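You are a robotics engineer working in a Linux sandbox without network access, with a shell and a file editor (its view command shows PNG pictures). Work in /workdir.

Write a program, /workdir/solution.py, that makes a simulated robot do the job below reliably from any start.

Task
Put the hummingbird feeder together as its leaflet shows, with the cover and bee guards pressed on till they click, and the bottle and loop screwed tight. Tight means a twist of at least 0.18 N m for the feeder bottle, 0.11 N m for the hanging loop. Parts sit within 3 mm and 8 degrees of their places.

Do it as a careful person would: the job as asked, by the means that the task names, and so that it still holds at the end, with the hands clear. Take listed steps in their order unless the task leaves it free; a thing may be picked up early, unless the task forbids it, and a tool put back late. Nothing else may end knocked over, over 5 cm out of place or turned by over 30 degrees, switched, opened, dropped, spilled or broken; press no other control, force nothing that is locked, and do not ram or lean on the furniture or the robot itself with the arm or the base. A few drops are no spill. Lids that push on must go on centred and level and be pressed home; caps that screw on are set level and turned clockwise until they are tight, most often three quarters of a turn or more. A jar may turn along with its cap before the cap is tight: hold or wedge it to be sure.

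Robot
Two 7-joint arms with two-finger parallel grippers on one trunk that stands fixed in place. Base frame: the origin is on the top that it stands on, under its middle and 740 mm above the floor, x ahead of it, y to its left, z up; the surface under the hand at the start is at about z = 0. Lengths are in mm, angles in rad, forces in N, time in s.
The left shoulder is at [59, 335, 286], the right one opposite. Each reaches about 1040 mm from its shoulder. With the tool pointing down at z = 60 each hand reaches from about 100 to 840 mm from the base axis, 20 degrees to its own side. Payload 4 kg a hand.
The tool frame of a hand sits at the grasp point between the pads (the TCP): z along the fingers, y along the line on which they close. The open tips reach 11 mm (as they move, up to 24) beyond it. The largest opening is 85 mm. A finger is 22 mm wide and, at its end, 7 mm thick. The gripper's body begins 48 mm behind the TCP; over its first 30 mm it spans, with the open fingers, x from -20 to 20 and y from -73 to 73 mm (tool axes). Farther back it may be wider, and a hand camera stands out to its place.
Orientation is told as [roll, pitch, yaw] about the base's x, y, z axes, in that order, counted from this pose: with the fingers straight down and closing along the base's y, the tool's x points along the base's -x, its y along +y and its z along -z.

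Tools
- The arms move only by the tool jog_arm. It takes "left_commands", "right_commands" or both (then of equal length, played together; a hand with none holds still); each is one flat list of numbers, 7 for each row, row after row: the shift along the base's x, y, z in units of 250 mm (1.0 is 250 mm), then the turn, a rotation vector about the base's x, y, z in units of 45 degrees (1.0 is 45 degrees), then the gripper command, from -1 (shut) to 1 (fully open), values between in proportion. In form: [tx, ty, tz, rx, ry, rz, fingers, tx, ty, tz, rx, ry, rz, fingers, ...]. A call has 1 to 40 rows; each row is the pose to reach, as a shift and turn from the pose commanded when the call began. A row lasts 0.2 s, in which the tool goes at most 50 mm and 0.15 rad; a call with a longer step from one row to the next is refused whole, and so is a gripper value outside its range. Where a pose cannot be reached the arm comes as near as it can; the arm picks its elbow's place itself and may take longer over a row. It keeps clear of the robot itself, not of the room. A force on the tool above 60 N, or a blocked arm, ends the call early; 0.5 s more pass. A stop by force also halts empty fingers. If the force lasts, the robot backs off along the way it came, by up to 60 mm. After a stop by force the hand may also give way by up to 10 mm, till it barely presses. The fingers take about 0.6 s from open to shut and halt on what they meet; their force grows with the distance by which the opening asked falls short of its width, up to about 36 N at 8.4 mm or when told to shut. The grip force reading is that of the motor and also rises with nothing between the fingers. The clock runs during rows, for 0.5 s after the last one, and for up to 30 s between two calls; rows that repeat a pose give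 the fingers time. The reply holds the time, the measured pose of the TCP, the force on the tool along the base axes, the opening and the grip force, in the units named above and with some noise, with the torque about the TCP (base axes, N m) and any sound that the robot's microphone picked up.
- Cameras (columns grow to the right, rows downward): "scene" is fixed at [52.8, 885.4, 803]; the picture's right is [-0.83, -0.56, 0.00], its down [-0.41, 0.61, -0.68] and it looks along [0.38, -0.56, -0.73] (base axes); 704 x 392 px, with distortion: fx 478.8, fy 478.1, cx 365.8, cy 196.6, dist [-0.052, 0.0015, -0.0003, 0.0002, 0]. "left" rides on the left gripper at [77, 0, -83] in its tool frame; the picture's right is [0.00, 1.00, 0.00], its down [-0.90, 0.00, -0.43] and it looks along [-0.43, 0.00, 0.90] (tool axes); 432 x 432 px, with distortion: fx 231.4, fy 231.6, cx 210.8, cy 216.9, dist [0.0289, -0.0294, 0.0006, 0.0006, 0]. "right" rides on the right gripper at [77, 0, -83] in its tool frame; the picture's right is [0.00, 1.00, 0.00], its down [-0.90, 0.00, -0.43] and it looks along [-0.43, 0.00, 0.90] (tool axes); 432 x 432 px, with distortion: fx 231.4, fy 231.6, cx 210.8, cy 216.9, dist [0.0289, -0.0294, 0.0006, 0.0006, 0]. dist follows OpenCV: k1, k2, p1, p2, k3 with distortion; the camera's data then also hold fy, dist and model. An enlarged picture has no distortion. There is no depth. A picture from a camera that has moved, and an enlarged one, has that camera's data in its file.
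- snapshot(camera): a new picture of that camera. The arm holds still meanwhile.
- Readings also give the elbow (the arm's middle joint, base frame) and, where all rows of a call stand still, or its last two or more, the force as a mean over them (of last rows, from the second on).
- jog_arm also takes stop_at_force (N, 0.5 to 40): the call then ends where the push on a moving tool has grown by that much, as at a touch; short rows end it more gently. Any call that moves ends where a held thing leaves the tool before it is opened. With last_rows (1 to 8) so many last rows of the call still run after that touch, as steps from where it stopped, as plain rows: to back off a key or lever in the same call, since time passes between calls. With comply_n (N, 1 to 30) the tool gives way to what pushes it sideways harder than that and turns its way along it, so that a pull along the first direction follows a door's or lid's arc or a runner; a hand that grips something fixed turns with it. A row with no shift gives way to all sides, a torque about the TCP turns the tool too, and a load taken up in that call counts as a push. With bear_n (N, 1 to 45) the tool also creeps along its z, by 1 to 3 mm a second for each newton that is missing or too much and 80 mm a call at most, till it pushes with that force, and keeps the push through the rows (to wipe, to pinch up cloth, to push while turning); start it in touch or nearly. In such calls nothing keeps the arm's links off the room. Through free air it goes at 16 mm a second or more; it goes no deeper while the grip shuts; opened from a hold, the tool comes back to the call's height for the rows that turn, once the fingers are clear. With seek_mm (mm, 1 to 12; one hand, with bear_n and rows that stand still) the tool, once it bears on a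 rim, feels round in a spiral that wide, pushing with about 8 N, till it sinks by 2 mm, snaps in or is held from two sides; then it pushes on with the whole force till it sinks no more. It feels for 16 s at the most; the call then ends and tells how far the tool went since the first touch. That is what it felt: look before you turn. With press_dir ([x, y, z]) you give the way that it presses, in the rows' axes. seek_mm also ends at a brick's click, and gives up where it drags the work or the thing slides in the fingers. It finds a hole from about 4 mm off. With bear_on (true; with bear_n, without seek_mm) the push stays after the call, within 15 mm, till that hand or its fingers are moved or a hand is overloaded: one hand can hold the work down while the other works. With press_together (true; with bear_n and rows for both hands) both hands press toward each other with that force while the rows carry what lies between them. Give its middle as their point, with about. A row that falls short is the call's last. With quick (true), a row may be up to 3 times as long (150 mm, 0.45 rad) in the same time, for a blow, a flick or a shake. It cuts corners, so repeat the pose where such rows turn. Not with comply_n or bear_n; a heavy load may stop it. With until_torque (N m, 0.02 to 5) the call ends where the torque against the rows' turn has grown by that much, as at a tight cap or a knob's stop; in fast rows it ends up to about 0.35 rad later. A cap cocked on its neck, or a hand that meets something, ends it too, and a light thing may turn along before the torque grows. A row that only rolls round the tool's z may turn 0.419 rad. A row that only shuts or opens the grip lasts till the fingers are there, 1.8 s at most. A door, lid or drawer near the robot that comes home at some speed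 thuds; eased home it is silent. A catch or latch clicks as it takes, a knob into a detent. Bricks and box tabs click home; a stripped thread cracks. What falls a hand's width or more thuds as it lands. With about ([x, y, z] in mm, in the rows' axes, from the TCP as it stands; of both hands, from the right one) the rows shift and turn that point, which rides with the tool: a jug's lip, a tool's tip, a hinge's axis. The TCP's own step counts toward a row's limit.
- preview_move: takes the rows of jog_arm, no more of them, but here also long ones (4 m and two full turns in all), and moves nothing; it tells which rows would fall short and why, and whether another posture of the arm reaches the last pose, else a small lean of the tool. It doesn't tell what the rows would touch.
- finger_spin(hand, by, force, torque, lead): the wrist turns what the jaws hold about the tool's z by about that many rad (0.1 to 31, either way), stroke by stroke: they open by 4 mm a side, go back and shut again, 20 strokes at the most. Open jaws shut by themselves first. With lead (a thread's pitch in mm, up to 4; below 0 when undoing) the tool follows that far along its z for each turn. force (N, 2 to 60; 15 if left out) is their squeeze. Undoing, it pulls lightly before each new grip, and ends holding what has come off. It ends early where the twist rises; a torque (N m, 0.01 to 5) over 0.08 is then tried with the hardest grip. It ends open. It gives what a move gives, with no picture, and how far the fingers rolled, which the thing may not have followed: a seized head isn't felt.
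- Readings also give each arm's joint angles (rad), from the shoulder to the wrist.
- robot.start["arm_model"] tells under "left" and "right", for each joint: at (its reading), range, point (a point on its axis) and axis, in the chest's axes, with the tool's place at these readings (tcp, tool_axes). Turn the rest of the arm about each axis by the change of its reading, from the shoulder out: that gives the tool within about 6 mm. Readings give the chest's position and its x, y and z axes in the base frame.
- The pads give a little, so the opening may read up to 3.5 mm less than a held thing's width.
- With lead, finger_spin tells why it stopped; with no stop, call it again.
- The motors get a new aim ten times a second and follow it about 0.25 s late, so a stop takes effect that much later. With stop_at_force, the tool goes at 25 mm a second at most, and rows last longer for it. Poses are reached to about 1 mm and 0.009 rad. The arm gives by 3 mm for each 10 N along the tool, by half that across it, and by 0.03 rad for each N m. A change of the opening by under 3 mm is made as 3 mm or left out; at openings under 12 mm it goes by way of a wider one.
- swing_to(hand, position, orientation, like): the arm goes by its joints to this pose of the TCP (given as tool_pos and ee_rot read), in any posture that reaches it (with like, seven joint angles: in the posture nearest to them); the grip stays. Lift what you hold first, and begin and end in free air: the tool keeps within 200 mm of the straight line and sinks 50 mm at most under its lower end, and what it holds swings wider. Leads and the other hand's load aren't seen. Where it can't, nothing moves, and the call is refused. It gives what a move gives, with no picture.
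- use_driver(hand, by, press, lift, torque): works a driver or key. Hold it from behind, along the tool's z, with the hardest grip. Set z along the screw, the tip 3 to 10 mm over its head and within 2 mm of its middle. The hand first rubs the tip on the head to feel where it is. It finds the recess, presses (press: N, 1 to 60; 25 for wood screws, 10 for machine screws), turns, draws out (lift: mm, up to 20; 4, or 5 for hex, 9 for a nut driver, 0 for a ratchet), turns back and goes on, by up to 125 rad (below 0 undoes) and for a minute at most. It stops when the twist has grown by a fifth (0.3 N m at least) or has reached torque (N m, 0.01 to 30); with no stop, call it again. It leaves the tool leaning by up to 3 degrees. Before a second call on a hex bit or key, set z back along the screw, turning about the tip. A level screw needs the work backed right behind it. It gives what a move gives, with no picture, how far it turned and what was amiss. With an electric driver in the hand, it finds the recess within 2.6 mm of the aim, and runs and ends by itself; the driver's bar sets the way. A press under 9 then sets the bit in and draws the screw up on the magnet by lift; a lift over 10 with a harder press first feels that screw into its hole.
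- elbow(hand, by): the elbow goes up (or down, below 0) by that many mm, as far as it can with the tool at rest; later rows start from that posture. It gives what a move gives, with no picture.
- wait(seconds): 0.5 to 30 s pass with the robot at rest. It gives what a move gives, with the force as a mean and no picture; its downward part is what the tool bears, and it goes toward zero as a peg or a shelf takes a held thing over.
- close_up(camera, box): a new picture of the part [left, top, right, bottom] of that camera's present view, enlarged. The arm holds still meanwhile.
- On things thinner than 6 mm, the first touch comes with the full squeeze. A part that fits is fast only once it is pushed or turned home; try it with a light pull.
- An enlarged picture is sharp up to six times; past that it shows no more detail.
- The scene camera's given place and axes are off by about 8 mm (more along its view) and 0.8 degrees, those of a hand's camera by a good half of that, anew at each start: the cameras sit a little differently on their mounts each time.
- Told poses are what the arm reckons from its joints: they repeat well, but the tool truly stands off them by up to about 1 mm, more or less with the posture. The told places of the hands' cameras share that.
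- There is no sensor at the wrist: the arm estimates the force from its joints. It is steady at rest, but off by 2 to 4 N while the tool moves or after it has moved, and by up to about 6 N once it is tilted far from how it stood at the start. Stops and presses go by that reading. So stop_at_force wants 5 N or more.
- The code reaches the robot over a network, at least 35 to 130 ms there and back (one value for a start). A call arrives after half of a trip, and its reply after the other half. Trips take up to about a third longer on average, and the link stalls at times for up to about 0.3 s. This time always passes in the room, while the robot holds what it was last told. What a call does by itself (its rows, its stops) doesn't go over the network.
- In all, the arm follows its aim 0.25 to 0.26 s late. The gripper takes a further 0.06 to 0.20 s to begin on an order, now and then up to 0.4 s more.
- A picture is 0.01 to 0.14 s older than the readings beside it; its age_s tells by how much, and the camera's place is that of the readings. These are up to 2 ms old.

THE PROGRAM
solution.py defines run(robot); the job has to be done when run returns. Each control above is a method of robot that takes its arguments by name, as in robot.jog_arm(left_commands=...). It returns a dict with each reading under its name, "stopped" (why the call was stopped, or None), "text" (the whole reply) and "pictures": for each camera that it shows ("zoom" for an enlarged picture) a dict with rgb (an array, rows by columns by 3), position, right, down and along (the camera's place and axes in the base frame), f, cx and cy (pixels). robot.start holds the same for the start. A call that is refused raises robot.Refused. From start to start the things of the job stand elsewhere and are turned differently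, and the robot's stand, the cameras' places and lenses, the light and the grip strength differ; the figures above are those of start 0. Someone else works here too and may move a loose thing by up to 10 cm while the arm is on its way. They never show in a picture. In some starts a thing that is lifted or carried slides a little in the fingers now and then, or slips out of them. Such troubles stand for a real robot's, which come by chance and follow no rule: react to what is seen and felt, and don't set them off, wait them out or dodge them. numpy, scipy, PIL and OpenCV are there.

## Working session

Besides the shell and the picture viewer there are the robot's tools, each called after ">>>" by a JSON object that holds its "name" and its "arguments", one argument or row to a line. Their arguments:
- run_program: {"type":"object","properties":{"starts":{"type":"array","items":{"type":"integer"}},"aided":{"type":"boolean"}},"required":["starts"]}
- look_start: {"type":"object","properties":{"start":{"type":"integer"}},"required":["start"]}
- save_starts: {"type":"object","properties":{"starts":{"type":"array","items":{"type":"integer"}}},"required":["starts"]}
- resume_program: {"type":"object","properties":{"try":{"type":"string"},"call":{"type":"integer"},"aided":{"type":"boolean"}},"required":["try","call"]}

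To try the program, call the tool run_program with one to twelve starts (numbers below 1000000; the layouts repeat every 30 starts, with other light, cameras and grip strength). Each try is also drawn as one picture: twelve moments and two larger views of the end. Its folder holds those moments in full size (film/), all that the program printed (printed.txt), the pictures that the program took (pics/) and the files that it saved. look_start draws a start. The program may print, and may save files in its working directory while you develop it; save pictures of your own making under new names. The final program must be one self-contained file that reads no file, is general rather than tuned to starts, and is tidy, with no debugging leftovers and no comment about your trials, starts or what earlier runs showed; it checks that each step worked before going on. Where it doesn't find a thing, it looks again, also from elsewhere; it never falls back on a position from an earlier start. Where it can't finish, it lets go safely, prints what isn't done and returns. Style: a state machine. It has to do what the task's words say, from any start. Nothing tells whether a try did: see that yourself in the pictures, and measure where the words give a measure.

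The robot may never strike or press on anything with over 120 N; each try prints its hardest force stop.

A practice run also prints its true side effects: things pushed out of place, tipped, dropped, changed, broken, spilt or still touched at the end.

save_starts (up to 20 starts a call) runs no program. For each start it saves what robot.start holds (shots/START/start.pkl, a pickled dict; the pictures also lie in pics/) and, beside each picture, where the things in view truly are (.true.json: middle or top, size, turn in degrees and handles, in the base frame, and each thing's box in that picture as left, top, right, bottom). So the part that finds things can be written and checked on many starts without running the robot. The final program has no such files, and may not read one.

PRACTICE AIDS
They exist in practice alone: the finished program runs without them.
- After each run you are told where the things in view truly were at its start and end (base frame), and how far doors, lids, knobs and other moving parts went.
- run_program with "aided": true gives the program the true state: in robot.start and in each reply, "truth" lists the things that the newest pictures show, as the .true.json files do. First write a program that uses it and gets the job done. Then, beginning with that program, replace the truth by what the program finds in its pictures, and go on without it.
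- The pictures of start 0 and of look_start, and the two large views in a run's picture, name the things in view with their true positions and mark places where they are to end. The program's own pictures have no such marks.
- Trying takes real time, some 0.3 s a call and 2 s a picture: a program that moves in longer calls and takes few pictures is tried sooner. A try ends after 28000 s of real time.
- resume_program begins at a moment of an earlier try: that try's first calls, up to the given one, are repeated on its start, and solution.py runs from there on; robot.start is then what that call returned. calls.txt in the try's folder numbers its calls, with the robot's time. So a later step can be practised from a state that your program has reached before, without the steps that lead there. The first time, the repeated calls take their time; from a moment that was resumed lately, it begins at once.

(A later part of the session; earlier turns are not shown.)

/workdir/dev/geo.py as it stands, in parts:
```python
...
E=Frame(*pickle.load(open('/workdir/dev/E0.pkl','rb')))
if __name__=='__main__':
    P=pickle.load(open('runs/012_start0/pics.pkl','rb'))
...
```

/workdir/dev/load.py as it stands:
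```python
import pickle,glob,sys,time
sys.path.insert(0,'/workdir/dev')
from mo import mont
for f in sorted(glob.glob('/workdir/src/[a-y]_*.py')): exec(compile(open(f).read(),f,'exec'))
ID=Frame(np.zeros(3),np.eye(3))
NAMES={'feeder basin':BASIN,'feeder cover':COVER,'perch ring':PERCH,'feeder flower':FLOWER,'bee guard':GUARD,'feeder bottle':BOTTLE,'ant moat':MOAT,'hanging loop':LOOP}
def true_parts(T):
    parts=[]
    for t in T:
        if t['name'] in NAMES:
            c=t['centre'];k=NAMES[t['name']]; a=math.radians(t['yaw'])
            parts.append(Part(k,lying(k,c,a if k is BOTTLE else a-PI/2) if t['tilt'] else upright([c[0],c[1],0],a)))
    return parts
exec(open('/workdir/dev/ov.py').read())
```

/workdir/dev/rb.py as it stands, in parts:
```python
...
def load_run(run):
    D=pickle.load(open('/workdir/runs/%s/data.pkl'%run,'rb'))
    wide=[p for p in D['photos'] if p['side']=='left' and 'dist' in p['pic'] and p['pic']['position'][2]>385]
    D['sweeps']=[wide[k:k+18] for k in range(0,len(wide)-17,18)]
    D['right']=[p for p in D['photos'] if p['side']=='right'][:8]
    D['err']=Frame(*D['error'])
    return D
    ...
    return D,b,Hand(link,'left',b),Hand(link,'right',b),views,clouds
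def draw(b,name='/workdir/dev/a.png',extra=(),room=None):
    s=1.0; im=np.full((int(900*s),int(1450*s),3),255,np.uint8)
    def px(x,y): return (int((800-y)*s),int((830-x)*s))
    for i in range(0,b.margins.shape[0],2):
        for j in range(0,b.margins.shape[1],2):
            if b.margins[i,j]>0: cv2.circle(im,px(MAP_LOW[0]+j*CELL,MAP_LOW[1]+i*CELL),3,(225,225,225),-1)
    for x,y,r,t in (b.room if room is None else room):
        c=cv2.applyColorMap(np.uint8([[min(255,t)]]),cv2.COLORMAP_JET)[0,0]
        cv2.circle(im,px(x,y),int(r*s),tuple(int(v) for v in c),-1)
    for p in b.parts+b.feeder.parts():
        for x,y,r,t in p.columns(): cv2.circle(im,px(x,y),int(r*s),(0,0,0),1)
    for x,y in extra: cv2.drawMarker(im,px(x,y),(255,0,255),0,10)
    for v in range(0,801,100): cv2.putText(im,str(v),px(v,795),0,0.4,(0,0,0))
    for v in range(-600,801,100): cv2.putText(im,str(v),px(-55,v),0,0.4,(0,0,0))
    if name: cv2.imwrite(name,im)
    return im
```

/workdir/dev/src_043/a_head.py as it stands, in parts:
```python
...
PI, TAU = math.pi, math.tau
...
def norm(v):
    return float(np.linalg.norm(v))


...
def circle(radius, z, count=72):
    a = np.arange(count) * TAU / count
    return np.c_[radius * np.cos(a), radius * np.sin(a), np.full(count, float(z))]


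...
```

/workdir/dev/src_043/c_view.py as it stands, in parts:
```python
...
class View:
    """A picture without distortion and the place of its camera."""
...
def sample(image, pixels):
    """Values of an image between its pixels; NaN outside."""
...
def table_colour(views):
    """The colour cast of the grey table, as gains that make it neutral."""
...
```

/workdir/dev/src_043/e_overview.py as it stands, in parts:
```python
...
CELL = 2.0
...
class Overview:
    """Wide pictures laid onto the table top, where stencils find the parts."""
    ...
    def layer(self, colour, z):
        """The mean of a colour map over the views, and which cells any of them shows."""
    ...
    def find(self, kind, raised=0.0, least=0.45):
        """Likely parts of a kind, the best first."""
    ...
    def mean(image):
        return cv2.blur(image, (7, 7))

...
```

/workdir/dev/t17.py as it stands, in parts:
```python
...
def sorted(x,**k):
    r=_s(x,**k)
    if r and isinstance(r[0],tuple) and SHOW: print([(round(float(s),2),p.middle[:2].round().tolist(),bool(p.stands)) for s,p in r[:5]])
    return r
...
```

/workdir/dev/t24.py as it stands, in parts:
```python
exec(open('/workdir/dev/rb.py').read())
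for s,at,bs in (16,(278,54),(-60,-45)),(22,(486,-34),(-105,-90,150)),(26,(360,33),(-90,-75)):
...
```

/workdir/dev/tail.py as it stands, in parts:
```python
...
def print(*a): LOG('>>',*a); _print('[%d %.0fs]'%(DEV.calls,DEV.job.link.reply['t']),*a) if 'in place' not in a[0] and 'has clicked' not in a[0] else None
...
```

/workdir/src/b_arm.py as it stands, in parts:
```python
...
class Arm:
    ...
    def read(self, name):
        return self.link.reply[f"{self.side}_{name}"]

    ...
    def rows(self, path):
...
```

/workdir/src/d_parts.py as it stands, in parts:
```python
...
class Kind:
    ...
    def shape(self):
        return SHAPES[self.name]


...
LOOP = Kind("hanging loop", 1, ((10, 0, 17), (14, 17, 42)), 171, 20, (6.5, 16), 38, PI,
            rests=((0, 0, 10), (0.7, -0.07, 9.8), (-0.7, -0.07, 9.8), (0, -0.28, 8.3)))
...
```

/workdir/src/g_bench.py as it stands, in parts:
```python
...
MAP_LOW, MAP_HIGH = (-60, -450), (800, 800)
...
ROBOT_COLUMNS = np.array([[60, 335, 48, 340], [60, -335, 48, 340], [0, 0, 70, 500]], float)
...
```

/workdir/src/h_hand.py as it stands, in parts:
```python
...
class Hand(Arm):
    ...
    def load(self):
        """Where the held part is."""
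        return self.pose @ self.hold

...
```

```bash
cd /workdir && for s in 17 21 22; do echo "--- $s"; awk '/== MOUNT cover/{p=1} /== PRESS cover/{p=0} p' runs/044_start$s/log.txt | grep "==\|>>\|feeder\|held\|located\|foot" | cut -c1-150 | awk '/foot/{printf "%s", substr($0,10); f=1; next} {if(f)print ""; f=0; print}'; done
```

```text
--- 17
== MOUNT cover real 626
   feeder [533.5  46.3   0. ] yaw -30.0 T [532.0, 44.0, 12.0] d=[-1.5 -2.3  0. ] yaw 136.0 tilt 0 z [0.0, 24.0]
   held T [450.0, 66.0, 81.0] d=[-0.8 -1.7 -4. ] yaw 30.0 tilt 0 z [64.0, 98.0]
 [534.4  45.9  22.5] [534.9  45.7  22.4] [535.   47.4  22.4] [533.9  47.5  22.1] [532.4  46.8  22.3] [532.2  45.5  22.4] [533.6  44.9  22.5] [535.3  43.6  22.4] [536.5  44.7  22.4] [536.6  46.2  22.6] [536.3  48.3  22.4] [535.4  48.6  22.3] [533.8  49.2  22.5] [531.8  48.4  22.3] [531.   48.   22.3] [530.6  46.3  22.3] [531.1  44.7  22.4] [531.7  43.4  22.2] [533.6  43.2  22.6]
>> mount: the cover does not go into its place
== RECOVER cover real 849
 [196.1 574.2   8.8]
== CHOOSE cover real 886
== FETCH cover real 886
   located cover [196.4 574.9  16.5] yaw 30 up 1.0 T [196.0, 574.0, 17.0] d=[-0.4 -0.9  0.5] yaw 120.0 tilt 0 z [0.0, 33.0]
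== MOUNT cover real 901
   feeder [533.3  43.7   0. ] yaw -30.0 T [532.0, 42.0, 12.0] d=[-1.3 -1.7  0. ] yaw 138.0 tilt 0 z [0.0, 24.0]
   held T [450.0, 67.0, 79.0] d=[-1.3 -1.6 -6.4] yaw 30.0 tilt 0 z [63.0, 96.0]
 [533.3  43.7  24.2] [535.4  42.8  23.9] [534.7  44.5  23.9] [533.9  45.8  24.2] [532.1  45.   24.1] [532.2  43.4  24.1] [533.7  42.3  24. ] [535.2  40.9  24.4] [536.2  42.1  24.3] [536.3  43.3  24.1] [536.1  45.   24.2] [535.   46.6  24.2] [532.9  46.7  24.1] [532.3  46.4  24.1] [530.8  44.9  24. ] [530.3  43.5  24.2] [530.7  42.   24.3] [532.3  41.1  24.2] [533.6  40.7  24.2]
>> mount: the cover does not go into its place
== RECOVER cover real 1102
 [196.5 574.7   5.7]
== CHOOSE cover real 1141
== FETCH cover real 1141
   located cover [195.6 574.2  16.5] yaw 30 up 1.0 T [196.0, 573.0, 17.0] d=[ 0.4 -1.2  0.5] yaw 120.0 tilt 0 z [0.0, 33.0]
== MOUNT cover real 1157
   feeder [532.8  41.3   0. ] yaw -30.0 T [532.0, 39.0, 12.0] d=[-0.8 -2.3  0. ] yaw 141.0 tilt 0 z [0.0, 24.0]
   held T [450.0, 63.0, 86.0] d=[-0.8 -1.6  0.2] yaw 30.0 tilt 0 z [69.0, 103.0]
 [533.1  41.2  18. ]--- 21
== MOUNT cover real 661
   feeder [339.6 100.9   0. ] yaw -0.0 T [340.0, 100.0, 12.0] d=[ 0.4 -0.9  0. ] yaw -91.0 tilt 0 z [0.0, 24.0]
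   held T [339.0, 184.0, 82.0] d=[ 0.6 -1.1 -3.3] yaw -45.0 tilt 0 z [65.0, 99.0]
 [340.3 100.9  21.7] [341.2 100.4  21.6] [340.7 102.   21.7] [339.7 102.4  21.5] [338.3 101.   21.5] [338.2  99.9  21.6] [339.7  99.8  22.2] [340.7  99.   22. ] [341.8 100.   22.1] [342.9 101.2  21.8] [342.9 102.8  21.6] [341.1 104.   21.8] [339.2 103.3  21.5] [337.2 103.4  21.7] [336.9 102.7  21.7] [336.7 100.6  22. ] [337.2  99.3  22.3] [337.7  98.7  22.6] [340.3  97.8  22.3]
>> mount: the cover does not go into its place
== RECOVER cover real 861
 [372.1 430.3   3.2]
== CHOOSE cover real 892
== FETCH cover real 892
   located cover [372.5 430.   16.5] yaw 0 up 1.0 T [373.0, 429.0, 17.0] d=[ 0.5 -1.   0.5] yaw 0.0 tilt 0 z [0.0, 33.0]
== MOUNT cover real 909
   feeder [340.   98.4   0. ] yaw -0.0 T [340.0, 97.0, 12.0] d=[ 0.  -1.4  0. ] yaw -89.0 tilt 0 z [0.0, 24.0]
   held T [362.0, 182.0, 86.0] d=[ 0.6 -0.4  0.1] yaw -60.0 tilt 0 z [69.0, 103.0]
 [340.4  99.   18.3]--- 22
== MOUNT cover real 574
   feeder [479.2 -26.4   0. ] yaw -15.0 T [480.0, -26.0, 12.0] d=[0.8 0.4 0. ] yaw 162.0 tilt 0 z [0.0, 24.0]
   held T [458.0, -106.0, 81.0] d=[ 1.3  2.1 -4. ] yaw 120.0 tilt 2 z [62.0, 100.0]
 [478.9 -27.   22.1] [480.3 -27.   21.9] [480.4 -26.   22. ] [479.2 -24.7  21.7] [478.1 -26.   22. ] [478.2 -27.3  22. ] [478.6 -28.1  21.9] [480.6 -29.2  21.8] [482. -28.  22.] [482.6 -26.5  21.8] [481.8 -24.6  21.9] [480.3 -23.8  21.8] [478.9 -23.2  21.7] [477.6 -23.8  21.9] [476.1 -25.   21.9] [476.3 -26.9  21.8] [476.6 -28.   22.1] [478.1 -29.2  22.5] [479.4 -29.4  22.3]
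>> mount: the cover does not go into its place
== RECOVER cover real 827
 [276.2 510.1   3.8]
== CHOOSE cover real 863
== FETCH cover real 863
   located cover [275.5 512.3  16.5] yaw -30 up 1.0 T [276.0, 513.0, 17.0] d=[0.5 0.7 0.5] yaw 150.0 tilt 0 z [0.0, 33.0]
== MOUNT cover real 882
   feeder [479.7 -27.    0. ] yaw -15.0 T [480.0, -27.0, 12.0] d=[ 0.3 -0.   0. ] yaw 163.0 tilt 0 z [0.0, 24.0]
   held T [406.0, -68.0, 85.0] d=[ 0.8  0.5 -0.3] yaw 75.0 tilt 0 z [69.0, 102.0]
 [480.2 -26.9  18. ]
```

```bash
cd /workdir && for s in 8 13 16 17 19 20 21 22 23 24 25 26; do echo -n "$s: "; grep "map hanging" runs/044_start$s/log.txt | sed 's/   map hanging loop//' | uniq | head -14 | tr '\n' '|'; echo; done; echo; grep -v "   fit\| jog \| elb \|foot" runs/044_start20/log.txt | awk '/flower has slipped/{p=1} p' | grep -v "map \(flower\|bee\|ant\|bottle\)" | cut -c1-170 | awk '/== MOUNT hanging/{q=1} q' | head -120
```

```text
8:  [436. -12.  10.] lying 180| [432. -14.  10.] lying 168|
13:  [ 428. -122.   10.] lying 72| [ 420. -124.   10.] lying 72| [486. 616.  10.] lying 24|
16:  [50. 92. 10.] lying 0| [54. 94. 10.] lying 0| [56. 94. 10.] lying 0| [54. 94. 10.] lying 0| [56. 94. 10.] lying 0| [54. 94. 10.] lying 0|
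17:  [ 426. -118.   10.] lying 72| [ 422. -122.   10.] lying 72| [374. 218.  10.] lying -84|
19:  [ 426. -118.   10.] lying 72| [ 422. -122.   10.] lying 72| [ 424. -124.   10.] lying 60| [496. 332.  10.] lying 24|
20:  [444. -24.  10.] lying -72| [444. -22.  10.] lying -72| [446. -22.  10.] lying -72| [426. 110.  10.] lying -84| [ 412. -442.   10.] lying -108| [ 360. -340.   10.] lying -120| [ 276. -414.   10.] lying -12| [ 416. -420.   10.] lying 84| [ 370. -320.   10.] lying 72| [ 252. -410.   10.] lying 180| [ 304. -424.   10.] lying -48| [ 586. -450.   10.] lying -12| [426. 110.  10.] lying -84| [340. -28.  10.] lying -24|
21:  [ 368. -284.   10.] lying -108| [ 368. -278.   10.] lying 48| [ 370. -278.   10.] lying 48|
22:  [114. 118.  10.] lying 36| [112. 116.  10.] lying 48| [110. 116.  10.] lying 48| [112. 116.  10.] lying 48|
23:  [358. 344.  10.] lying -12| [358. 342.  10.] lying -12|
24:  [ 424. -128.   10.] lying 72| [ 420. -126.   10.] lying 72| [338. 622.  10.] lying -168|
25:  [ 368. -174.   10.] lying 60| [ 370. -174.   10.] lying 60| [442. 294.  10.] lying -156|
26:  [ 368. -278.   10.] lying -108| [ 370. -276.   10.] lying 60| [ 368. -278.   10.] lying 60| [ 370. -276.   10.] lying 60| [ 370. -278.   10.] lying 48| [ 368. -278.   10.] lying 60| [ 370. -278.   10.] lying 48| [ 368. -278.   10.] lying 60| [ 370. -276.   10.] lying 60|

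== MOUNT hanging loop real 2109
>> mount: the hanging loop has slipped out of the fingers
== RECOVER hanging loop real 2114
== SURVEY hanging loop real 2119
   map hanging loop [426. 110.  10.] lying -84
== CHOOSE hanging loop real 2188
== FETCH hanging loop real 2188
   reached left [426. 110. 106.] twist -3.39 lean -0 cost 16.0
   located hanging loop [430.6 109.8   8.3] yaw -95 up -0.3 T [431.0, 109.0, 8.0] d=[ 0.4 -0.8 -0.3] yaw -9.0 tilt 107 z [-9.0, 26.0]
>> fetch: the left hand finds no clear pose within reach
== RECOVER hanging loop real 2214
== CHOOSE hanging loop real 2214
== FETCH hanging loop real 2214
   reached left [430.6 109.8 104.3] twist -3.39 lean -0 cost 16.0
   located hanging loop [430.6 109.7   8.3] yaw -95 up -0.3 T [431.0, 109.0, 8.0] d=[ 0.4 -0.7 -0.3] yaw -9.0 tilt 107 z [-9.0, 26.0]
>> fetch: the left hand finds no clear pose within reach
== RECOVER hanging loop real 2225
== SURVEY hanging loop real 2225
   map hanging loop [ 412. -442.   10.] lying -108
== CHOOSE hanging loop real 2296
== FETCH hanging loop real 2296
>> fetch: the left hand finds no clear pose within reach
== RECOVER hanging loop real 2296
== CHOOSE hanging loop real 2296
== FETCH hanging loop real 2296
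>> fetch: the left hand finds no clear pose within reach
== RECOVER hanging loop real 2296
== SURVEY hanging loop real 2296
   map hanging loop [ 360. -340.   10.] lying -120
== CHOOSE hanging loop real 2370
== FETCH hanging loop real 2370
   reached left [ 360. -340.  106.] twist -2.78 lean 26 cost 16.9
>> fetch: the hanging loop is not where it was
== RECOVER hanging loop real 2403
== SURVEY hanging loop real 2403
   map hanging loop [ 276. -414.   10.] lying -12
== CHOOSE hanging loop real 2475
== FETCH hanging loop real 2475
   reached left [ 276. -414.  106.] twist -3.42 lean 26 cost 16.9
>> fetch: the hanging loop is not where it was
== RECOVER hanging loop real 2505
== SURVEY hanging loop real 2505
   map hanging loop [ 416. -420.   10.] lying 84
== CHOOSE hanging loop real 2576
== FETCH hanging loop real 2576
>> fetch: the left hand finds no clear pose within reach
== RECOVER hanging loop real 2579
== CHOOSE hanging loop real 2579
== FETCH hanging loop real 2579
>> fetch: the left hand finds no clear pose within reach
== RECOVER hanging loop real 2582
== SURVEY hanging loop real 2582
   map hanging loop [ 370. -320.   10.] lying 72
== CHOOSE hanging loop real 2658
== FETCH hanging loop real 2658
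   reached left [ 370. -320.  106.] twist -2.80 lean 18 cost 16.6
>> fetch: the hanging loop is not where it was
== RECOVER hanging loop real 2689
== SURVEY hanging loop real 2689
   map hanging loop [ 252. -410.   10.] lying 180
== CHOOSE hanging loop real 2762
== FETCH hanging loop real 2762
   reached left [ 252. -410.  106.] twist -3.40 lean 26 cost 16.9
>> fetch: the hanging loop is not where it was
== RECOVER hanging loop real 2799
== SURVEY hanging loop real 2799
   map hanging loop [ 304. -424.   10.] lying -48
== CHOOSE hanging loop real 2868
== FETCH hanging loop real 2868
>> fetch: the left hand finds no clear pose within reach
== RECOVER hanging loop real 2874
== CHOOSE hanging loop real 2874
== FETCH hanging loop real 2874
>> fetch: the left hand finds no clear pose within reach
== RECOVER hanging loop real 2879
== SURVEY hanging loop real 2879
   map hanging loop [ 586. -450.   10.] lying -12
== CHOOSE hanging loop real 2959
== FETCH hanging loop real 2959
>> fetch: the left hand finds no clear pose within reach
== RECOVER hanging loop real 2959
== CHOOSE hanging loop real 2959
== FETCH hanging loop real 2959
>> fetch: the left hand finds no clear pose within reach
== RECOVER hanging loop real 2959
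== SURVEY hanging loop real 2959
   map hanging loop [426. 110.  10.] lying -84
== CHOOSE hanging loop real 3031
== FETCH hanging loop real 3031
   reached left [426. 110. 106.] twist -3.39 lean -0 cost 16.0
   located hanging loop [430.6 109.6   9.8] yaw -93 up -0.1 T [431.0, 109.0, 8.0] d=[ 0.4 -0.6 -1.8] yaw -9.0 tilt 107 z [-9.0, 26.0]
   reached left [434.4 109.4  25.4] twist -5.80 lean 10 cost 6.2
   reached left [284.2  13.6  35.1] twist -5.37 lean 10 cost 0.6
== CHOOSE hanging loop real 3090
== FETCH hanging loop real 3090
   reached left [276.3  13.4 105.8] twist -5.31 lean -0 cost 16.0
   located hanging loop [266.5   2.1   8.3] yaw -98 up -0.3 T [267.0, 2.0, 8.0] d=[ 0.5 -0.1 -0.3] yaw -8.0 tilt 105 z [-10.0, 26.0]
   reached left [265.1  -6.8  26.6] twist -3.84 lean -45 cost 0.0
>> fetch: the hanging loop has slipped out of the fingers
== RECOVER hanging loop real 3130
== SURVEY hanging loop real 3134
   map hanging loop [340. -28.  10.] lying -24
== CHOOSE hanging loop real 3196
== FETCH hanging loop real 3196
   reached left [340. -28. 106.] twist -3.02 lean -0 cost 16.0
   located hanging loop [342.1 -29.1   9.8] yaw -27 up -0.1 T [344.0, -30.0, 10.0] d=[ 1.9 -0.9  0.2] yaw 62.0 tilt 90 z [-7.0, 26.0]
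   reached left [348.4 -32.4  27.6] twist -2.72 lean -38 cost 0.3
   reached left [312.1 -32.2  29.7] twist -1.31 lean 56 cost 0.1
== CHOOSE hanging loop real 3250
== FETCH hanging loop real 3250
   reached left [324.1 -18.2  30.8] twist -2.22 lean -0 cost 0.0
   located hanging loop [323.7 -16.   21. ] yaw 100 up 1.0 T [325.0, -16.0, 21.0] d=[1.3 0.  0. ] yaw -169.0 tilt 0 z [0.0, 43.0]
   reached left [323.7 -16.   30.8] twist -2.04 lean -0 cost 0.0
== MOUNT hanging loop real 3261
>> mount: the hanging loop has slipped out of the fingers
== RECOVER hanging loop real 3264
== SURVEY hanging loop real 3268
   map hanging loop [500.  10.  10.] lying 0
== CHOOSE hanging loop real 3324
== FETCH hanging loop real 3324
```

```bash
cd /workdir && nproc && cat src/c_view* | sed -n '1,101p' | grep -A32 "def colour_maps" && cat > dev/t25.py <<'EOF'
exec(open('/workdir/dev/rb.py').read())
from multiprocessing import Pool
def one(a):
    run,k=a; D=load_run(run)
    if k>=len(D['sweeps']): return None
    sw=D['sweeps'][k]; views=[View(p['pic'],D['err']) for p in sw]
    T=[t for p in sw for t in p['truth'] if t['name']=='hanging loop']
    if not T or T[-1]['centre'][2]>40: return None
    o=Overview(views,table_colour(views),MAP_LOW,MAP_HIGH,ROBOT_COLUMNS[:1])
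    L={n:o.layer(c,z) for n,c,z in (('black','black',10),('grey','grey',0),('value','value',0),('value10','value',10))}
    return dict(run=run,k=k,true=T[-1]['centre'],hits=[(h.middle,h.bearing,h.stands) for h in o.find(LOOP,least=0.3)],L=L)
if __name__=='__main__':
    runs=[os.path.basename(r) for r in sorted(glob.glob('/workdir/runs/044_*')+glob.glob('/workdir/runs/038_*'))]
    jobs=[(r,k) for r in runs for k in (0,1)]+[('044_start20',k) for k in (3,4,12,13)]
    with Pool(4) as p: out=[o for o in p.map(one,jobs,1) if o]
    pickle.dump(out,open('/workdir/dev/loops.pkl','wb')); print(len(out))
EOF
time OMP_NUM_THREADS=1 python3 dev/t25.py
```

```text
2
def colour_maps(view, gains, per_mm):
    """The tints, and what is white or black against its surroundings."""
    rgb = cv2.GaussianBlur(view.rgb.astype(np.float32) * gains, (0, 0), 0.6) + 4
    small = cv2.resize(np.clip(rgb.mean(2), 0, 255).astype(np.uint8), None, fx=0.25 / per_mm, fy=0.25 / per_mm,
                       interpolation=cv2.INTER_AREA)
    around = cv2.resize(cv2.medianBlur(small, 17), rgb.shape[1::-1]).astype(np.float32) + 1
    maps = tint_maps(rgb)
    return {**maps, "white": maps["grey"] * ramp(rgb.mean(2) / around, 1.06, 1.3),
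            "black": ramp(rgb.max(2) / around, 0.72, 0.5)}


45
real	1m17.603s
user	2m25.415s
sys	0m7.072s
```

```bash
cd /workdir && cat > dev/t26.py <<'EOF'
exec(open('/workdir/dev/rb.py').read())
O=pickle.load(open('/workdir/dev/loops.pkl','rb')); rows=[]; seen=set()
for o in O:
    if (o['run'],tuple(o['true'])) in seen: continue
    seen.add((o['run'],tuple(o['true'])))
    val=o['L']['value10'][0]; med=np.median(val[(o['L']['grey'][0]>0.6)])
    def crop(p):
        c=((p[:2]-np.array(MAP_LOW))/CELL)
        return cv2.resize(cv2.getRectSubPix(np.clip(val/med*128,0,255).astype(np.uint8),(50,50),tuple(c)),None,fx=2,fy=2,interpolation=cv2.INTER_CUBIC)
    false=[h for h in o['hits'] if norm(h[0][:2]-o['true'][:2])>20][:2]
    rank=[k for k,h in enumerate(o['hits']) if norm(h[0][:2]-o['true'][:2])<=20]
    ims=[crop(np.array(o['true'],float))]+[crop(h[0]) for h in false]+[np.zeros((100,100),np.uint8)]*2
    im=np.hstack(ims[:3]); cv2.putText(im,'%s %s'%(o['run'][2:].replace('start',''),rank[:1]),(2,10),0,0.4,255); rows.append(np.pad(im,((2,2),(6,6))))
while len(rows)%4: rows.append(rows[0]*0)
cv2.imwrite('/workdir/dev/a.png',np.vstack([np.hstack(rows[k:k+4]) for k in range(0,len(rows),4)]))
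EOF
python3 dev/t26.py
```

```text
(no output)
```

View /workdir/dev/a.png

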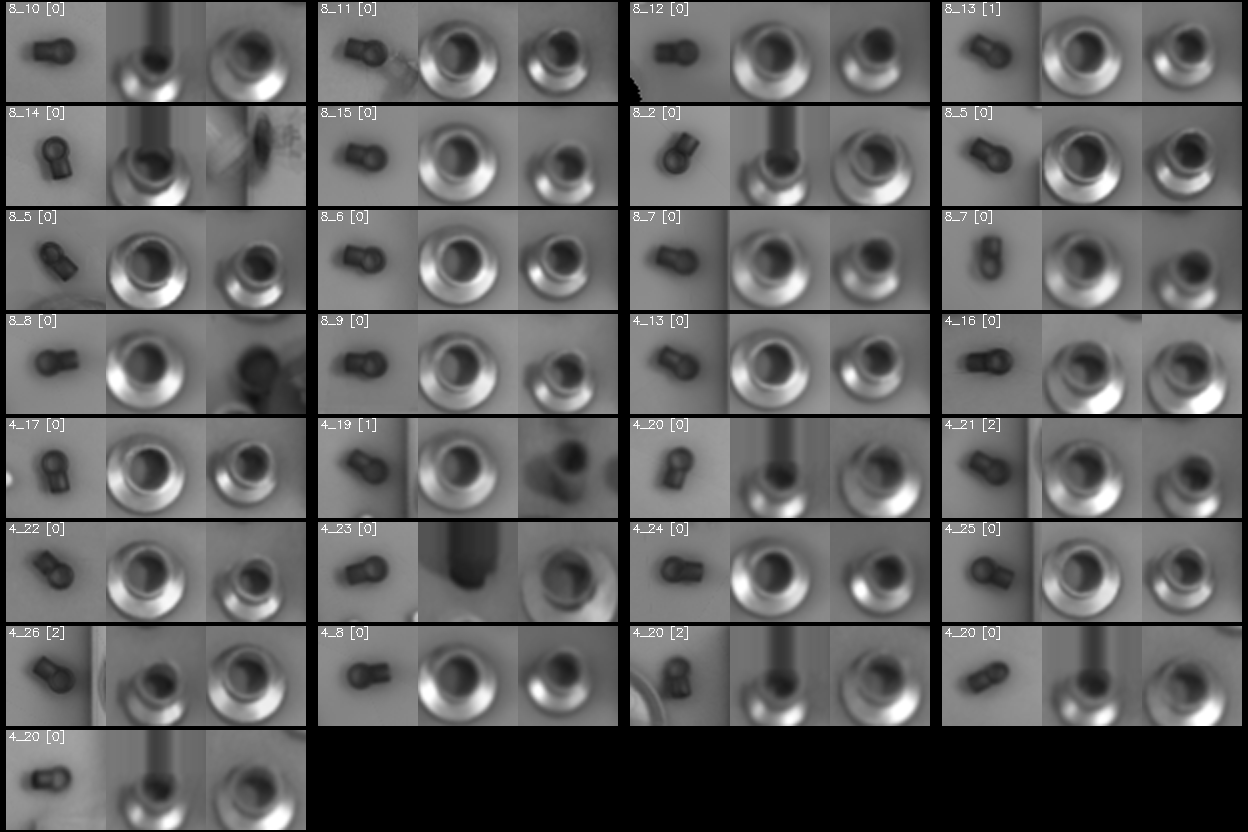

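```bash
cd /workdir && cat > dev/t27.py <<'EOF'
exec(open('/workdir/dev/rb.py').read())
O=pickle.load(open('/workdir/dev/loops.pkl','rb'))
def ring(layer,p,lo,hi):
    spots=np.vstack([circle(r,0,24)[:,:2] for r in np.linspace(lo,hi,3)])+p[:2]; cells=(spots-np.array(MAP_LOW))/CELL
    return sample(layer[0],cells)[np.nan_to_num(sample(layer[1],cells))>0.5]
T=[];F=[]
for o in O:
    for k,(m,b,st) in enumerate(o['hits']):
        v=np.log(ring(o['L']['value10'],m,24,32)+1)
        if not len(v): continue
        d=np.abs(v-np.median(v)); f=[np.mean(d),np.median(d),np.percentile(d,70)]
        (T if norm(m[:2]-o['true'][:2])<12 else F).append((o['run'],k,st,m[:2],f))
np.set_printoptions(precision=3)
print('true',len(T),np.percentile([t[4] for t in T],[50,90,100],axis=0).T)
print('false',len(F),np.percentile([t[4] for t in F],[0,2,10,50],axis=0).T)
for t in sorted(F,key=lambda t:t[4][2])[:14]: print(t[0],t[1],t[2],t[3],np.array(t[4]))
print(); 
for t in sorted(T,key=lambda t:-t[4][2])[:5]: print(t[0],t[1],t[2],t[3],np.array(t[4]))
EOF
python3 dev/t27.py
```

```text
true 70 [[0.078 0.162 0.188]
 [0.048 0.123 0.133]
 [0.077 0.179 0.188]]
false 792 [[0.003 0.092 0.12  0.194]
 [0.002 0.025 0.052 0.122]
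 [0.004 0.053 0.099 0.206]]
038_start5 16 True [ 734. -418.] [0.003 0.002 0.004]
044_start17 17 True [ 734. -416.] [0.094 0.014 0.026]
044_start20 9 False [320. -18.] [0.144 0.012 0.033]
044_start16 3 False [32. 92.] [0.161 0.018 0.034]
044_start16 12 True [40. 92.] [0.17  0.023 0.038]
044_start16 8 True [70. 90.] [0.15  0.025 0.042]
044_start21 9 True [ 384. -450.] [0.09  0.022 0.043]
044_start16 13 True [68. 88.] [0.168 0.029 0.048]
044_start8 7 False [454. -16.] [0.172 0.033 0.049]
038_start10 8 False [354.   2.] [0.16  0.033 0.049]
044_start16 3 False [32. 94.] [0.165 0.027 0.049]
044_start23 20 True [344. 346.] [0.163 0.025 0.051]
038_start6 17 True [436. 444.] [0.179 0.028 0.052]
038_start6 18 True [436. 444.] [0.176 0.031 0.052]

044_start25 14 True [442. 296.] [0.157 0.133 0.188]
044_start25 0 False [442. 294.] [0.158 0.125 0.185]
044_start26 2 False [448. 200.] [0.162 0.127 0.184]
044_start21 2 False [446. 226.] [0.162 0.122 0.182]
044_start20 2 False [426. 110.] [0.129 0.104 0.182]
```

```bash
cd /workdir && cat > dev/t28.py <<'EOF'
exec(open('/workdir/dev/rb.py').read())
O=pickle.load(open('/workdir/dev/loops.pkl','rb'))
x,y=np.meshgrid(*[np.arange(-14,15)*CELL]*2)
def tmpl(b):
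    c,s=math.cos(b),math.sin(b); u,v=c*x+s*y,c*y-s*x
    r=np.hypot(u-7,v)
    t=np.maximum((u>-21)&(u<-4)&(abs(v)<10),(r<14)*np.where(r<8,0.6,1))
    return cv2.GaussianBlur(-t.astype(np.float32),(0,0),1)
TS=[tmpl(b) for b in np.arange(30)*TAU/30]
T=[];F=[]
for o in O:
    val=np.log(o['L']['value10'][0]+1)
    S=np.pad(np.max([cv2.matchTemplate(val,t,cv2.TM_CCOEFF_NORMED) for t in TS],0),14)
    S=ndimage.maximum_filter(S,7)
    for k,(m,b,st) in enumerate(o['hits']):
        c=((m[:2]-np.array(MAP_LOW))/CELL).round().astype(int); d=norm(m[:2]-o['true'][:2])
        if 12<d<40: continue
        (T if d<12 else F).append((o['run'],k,st,m[:2],S[min(c[1],S.shape[0]-1),min(c[0],S.shape[1]-1)]))
np.set_printoptions(precision=3)
print('true',len(T),np.percentile([t[4] for t in T],[0,10,50,90,100],axis=0).T)
print('false',len(F),np.percentile([t[4] for t in F],[50,90,98,100],axis=0).T)
for t in sorted(F,key=lambda t:-t[4])[:10]: print(*t)
print(); 
for t in sorted(T,key=lambda t:t[4])[:5]: print(*t)
EOF
python3 dev/t28.py
```

```text
true 70 [0.682 0.862 0.93  0.954 0.965]
false 719 [0.67  0.758 0.796 0.834]
044_start8 12 False [ 686. -270.] 0.83428615
044_start8 14 True [ 682. -280.] 0.83428615
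038_start15 11 False [ 690. -270.] 0.8325316
038_start15 18 True [ 684. -278.] 0.8325316
038_start8 12 False [ 688. -274.] 0.8319405
038_start8 16 True [ 682. -282.] 0.8319405
038_start11 18 True [ 684. -274.] 0.8289779
044_start16 1 False [ 368. -384.] 0.8140174
044_start16 2 True [ 366. -384.] 0.8140174
044_start16 1 False [ 366. -386.] 0.8097478

038_start6 21 True [466. 450.] 0.68230563
038_start15 15 True [380. 434.] 0.73035115
038_start11 14 True [306. 438.] 0.7448952
044_start20 16 True [452. -34.] 0.7726392
044_start13 19 True [498. 622.] 0.79546833
```

```bash
cd /workdir && f(){ grep -v "foot\|held\|   last" runs/044_start$1/log.txt | grep -B$3 -A$4 -m1 "$2" | cut -c1-200; echo ------; }; f 8 "mount: the left" 6 7 | grep -v " jog "; f 19 "fetch: the left" 8 60 | grep -v "map \|   fit"; f 20 "fetch: the left" 5 8 | grep -v "   fit"
```

```text
   reached left [ 65.4 457.4  41.9] twist -3.86 lean -34 cost 1.1
== MOUNT cover real 584
>> mount: the left hand finds no clear pose within reach
== RECOVER cover real 653
   reached left [285.2 555.5  44.9] twist -4.18 lean -34 cost 0.7
------
   feeder [473.1  93.9   0. ] yaw -60.3 T [472.0, 94.0, 34.0] d=[-1.1  0.1  0.5] yaw 30.0 tilt 0 z [17.0, 50.0]
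>> the bee guard is in place
== CHOOSE bee guard real 1225
== FETCH bee guard real 1225
  #319 t431 l jog 10  [494.2, 388.4, 89.0] F [0.0, -0.8, -0.6] g 60.0 J [ 0.2  0.6  0.5  1.9 -0.4  0.8 -0.3]
   reached left [496. 388.  89.] twist -2.49 lean -0 cost 16.0
   located bee guard [495.2 387.5   7. ] yaw -0 up 1.0 T [495.0, 388.0, 7.0] d=[-0.2  0.5  0. ] yaw 147.0 tilt 0 z [0.0, 14.0]
>> fetch: the left hand finds no clear pose within reach
== RECOVER bee guard real 1234
== CHOOSE bee guard real 1234
== FETCH bee guard real 1234
  #322 t434 l jog 7  [343.5, 371.8, 87.1] F [0.6, 1.4, 0.2] g 30.7 J [ 0.2  0.4  0.5  2.3 -0.4  0.5 -0.2]
   reached left [344.  372.   29.9] twist -2.50 lean -0 cost 0.0
   located bee guard [343.3 372.1   7. ] yaw -0 up 1.0 T [343.0, 372.0, 7.0] d=[-0.3 -0.1  0. ] yaw -28.0 tilt 0 z [0.0, 14.0]
  #325 t435 l jog 2  [343.6, 371.8, 87.2] F [0.6, 1.5, 0.1] g 30.7 J [ 0.2  0.4  0.5  2.3 -0.4  0.5 -0.2]
   reached left [343.3 372.1  29.9] twist -2.50 lean -0 cost 0.0
  #326 t436 l jog 2  [341.3, 372.3, 71.8] F [0.0, 1.6, 0.8] g 30.7 J [ 0.2  0.4  0.4  2.4 -0.4  0.4 -0.2]
  #327 t439 l jog 14 st8 [342.7, 371.7, 29.5] F [-0.2, 0.0, -1.3] g 30.7 J [ 0.   0.6  0.3  2.4 -0.6  0.3 -0.1]
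  #328 t441 l jog 3  [342.8, 371.7, 29.6] F [-0.1, 0.1, -0.9] g 0.0 J [ 0.1  0.6  0.3  2.4 -0.5  0.3 -0.1]
  #329 t443 l jog 3  [342.8, 371.7, 29.6] F [-0.1, 0.1, -1.0] g 30.7 J [ 0.1  0.6  0.3  2.4 -0.5  0.3 -0.1]
  #330 t444 l jog 3  [341.8, 371.8, 79.9] F [-2.3, -0.1, 0.5] g 30.7 J [ 0.2  0.4  0.5  2.4 -0.4  0.4 -0.2]
>> fetch: the fingers did not get a good hold of the bee guard
== RECOVER bee guard real 1252
== CHOOSE bee guard real 1252
== FETCH bee guard real 1252
  #332 t446 l jog 7  [495.0, 386.7, 88.0] F [1.7, -0.3, 0.0] g 30.7 J [ 0.3  0.7  0.6  1.9 -0.5  0.8 -0.7]
   reached left [495.2 387.5  29.9] twist -1.96 lean -0 cost 0.0
   located bee guard [495.4 387.5   7. ] yaw -0 up 1.0 T [495.0, 388.0, 7.0] d=[-0.4  0.5  0. ] yaw 147.0 tilt 0 z [0.0, 14.0]
  #335 t447 l jog 1  [494.7, 386.7, 88.1] F [1.6, -0.3, 0.2] g 30.7 J [ 0.3  0.6  0.6  1.9 -0.5  0.8 -0.7]
   reached left [495.4 387.5  29.9] twist -1.96 lean -0 cost 0.0
  #336 t448 l jog 2  [494.2, 388.2, 71.1] F [0.8, 1.7, -1.6] g 30.7 J [ 0.3  0.7  0.6  1.9 -0.5  0.8 -0.7]
  #337 t451 l jog 14 st8 [494.4, 388.1, 29.5] F [-1.6, -0.5, -0.6] g 30.7 J [ 0.2  0.8  0.5  1.9 -0.6  0.7 -0.6]
  #338 t453 l jog 3  [494.4, 387.8, 29.6] F [-1.2, -0.3, -0.3] g 14.9 J [ 0.2  0.8  0.5  1.9 -0.6  0.7 -0.6]
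== MOUNT bee guard real 1266
  #340 t456 l jog 12  [412.9, 58.9, 95.8] F [0.4, -0.6, -1.7] g 14.9 J [ 0.9  0.6  0.4  1.8 -0.4  0.8 -0.8]
   reached left [437.9  73.7  64.6] twist -2.03 lean 0 cost 0.0
   feeder [473.3  94.3   0. ] yaw -60.4 T [472.0, 94.0, 34.0] d=[-1.3 -0.3  0.5] yaw 30.0 tilt 0 z [17.0, 50.0]
  #342 t458 l jog 3  [437.6, 74.0, 74.3] F [1.5, 1.9, 0.6] g 14.9 J [ 0.9  0.7  0.4  1.8 -0.4  0.8 -0.8]
  #343 t460 l jog 7 st6 [437.1, 73.9, 68.9] F [1.6, 1.7, -0.4] g 14.9 J [ 0.9  0.7  0.4  1.8 -0.4  0.7 -0.8] STOP7
  #344 t461 l jog 3  [437.8, 73.8, 75.0] F [1.2, 2.0, 1.3] g 14.9 J [ 0.9  0.7  0.4  1.8 -0.4  0.8 -0.8]
  #345 t463 l jog 7 st6 [437.9, 73.8, 69.6] F [2.6, 2.3, 1.4] g 14.9 J [ 0.9  0.7  0.4  1.8 -0.4  0.7 -0.8] STOP7
  #346 t464 l jog 3  [437.9, 74.7, 74.3] F [3.8, 3.5, 1.3] g 14.9 J [ 0.9  0.7  0.4  1.8 -0.4  0.8 -0.8]
  #347 t466 l jog 7 st6 [437.7, 74.2, 69.3] F [2.6, 0.4, 0.3] g 14.9 J [ 0.9  0.7  0.4  1.8 -0.4  0.7 -0.8] STOP7
  #348 t467 l jog 3  [437.5, 75.2, 74.3] F [1.8, -0.1, 0.1] g 14.9 J [ 0.9  0.7  0.4  1.8 -0.4  0.7 -0.8]
  #349 t469 l jog 7 st6 [437.4, 74.6, 69.1] F [0.6, 1.9, 0.1] g 14.9 J [ 0.9  0.7  0.4  1.8 -0.4  0.7 -0.8] STOP7
  #350 t470 l jog 3  [436.4, 74.7, 74.3] F [-0.9, 1.2, 1.9] g 14.9 J [ 0.9  0.7  0.4  1.8 -0.4  0.8 -0.8]
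  #351 t472 l jog 7 st6 [436.4, 74.4, 66.0] F [-0.4, -0.2, 2.6] g 14.9 J [ 0.9  0.7  0.4  1.8 -0.4  0.7 -0.8]
== PRESS bee guard real 1313
  #352 t474 l jog 5 be22 [436.9, 74.1, 65.8] F [-4.4, 2.0, 21.5] g 14.9 J [ 0.9  0.7  0.4  1.8 -0.4  0.7 -0.8]
  #353 t476 l jog 5 be34 [437.4, 73.8, 64.0] F [-7.8, 4.2, 34.2] g 14.9 J [ 0.9  0.7  0.4  1.8 -0.4  0.7 -0.8] heard: snap
  #354 t477 l jog 2  [437.4, 73.9, 64.0] F [0.0, -0.5, 10.9] g 14.9 J [ 0.9  0.7  0.4  1.8 -0.4  0.7 -0.8]
  #355 t478 l jog 3  [437.1, 74.1, 64.0] F [1.0, 0.2, 1.0] g 31.7 J [ 0.9  0.7  0.4  1.8 -0.4  0.7 -0.8]
  #356 t480 l jog 3  [436.3, 75.3, 108.6] F [-1.1, -1.3, 0.9] g 31.7 J [ 0.9  0.6  0.4  1.8 -0.3  0.8 -0.8]
>> the bee guard has clicked
== CONFIRM bee guard real 1333
  #358 t481 l jog 2  [435.9, 73.7, 108.6] F [-0.9, -1.4, 0.2] g 40.3 J [ 0.9  0.6  0.4  1.8 -0.3  0.8 -0.8]
   reached left [437.6  74.1  74. ] twist -2.03 lean -0 cost 0.0
   feeder [473.1  94.4   0. ] yaw -60.1 T [472.0, 94.0, 34.0] d=[-1.1 -0.4  0.5] yaw 30.0 tilt 0 z [17.0, 50.0]
>> the bee guard is in place
== CHOOSE bee guard real 1335
== FETCH bee guard real 1335
  #361 t484 l jog 12  [342.3, 371.4, 87.4] F [-0.3, -0.1, 0.5] g 31.7 J [ 0.4  0.4  0.6  2.3 -0.5  0.5 -0.6]
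   reached left [343.3 372.1  29.9] twist -1.98 lean -0 cost 0.0
------
== FETCH bee guard real 1260
  #362 t507 l jog 7  [442.5, 220.1, 88.8] F [0.9, -0.9, 0.4] g 60.4 J [ 0.   0.6 -0.4  2.   0.3  0.7  1. ]
   reached left [442. 220.  89.] twist -4.43 lean -0 cost 16.0
   located bee guard [441.3 221.3   7. ] yaw -0 up 1.0 T [443.0, 221.0, 7.0] d=[ 1.7 -0.3  0. ] yaw 78.0 tilt 0 z [0.0, 14.0]
>> fetch: the left hand finds no clear pose within reach
== RECOVER bee guard real 1268
== CHOOSE bee guard real 1268
== FETCH bee guard real 1268
  #365 t511 l jog 12  [159.2, 104.4, 86.2] F [1.0, -1.7, 0.2] g 31.5 J [ 0.9  0.4 -0.4  2.3  0.4  0.6  0.1]
   reached left [160.9 113.9  29.7] twist -3.84 lean -10 cost 2.3
   located bee guard [161.9 118.2   7. ] yaw -0 up 1.0 T [163.0, 118.0, 7.0] d=[ 1.1 -0.2  0. ] yaw 174.0 tilt 0 z [0.0, 14.0]
  #368 t513 l jog 1  [159.2, 104.3, 86.2] F [0.9, -1.7, 0.2] g 31.5 J [ 0.9  0.4 -0.4  2.3  0.4  0.6  0.1]
------
```

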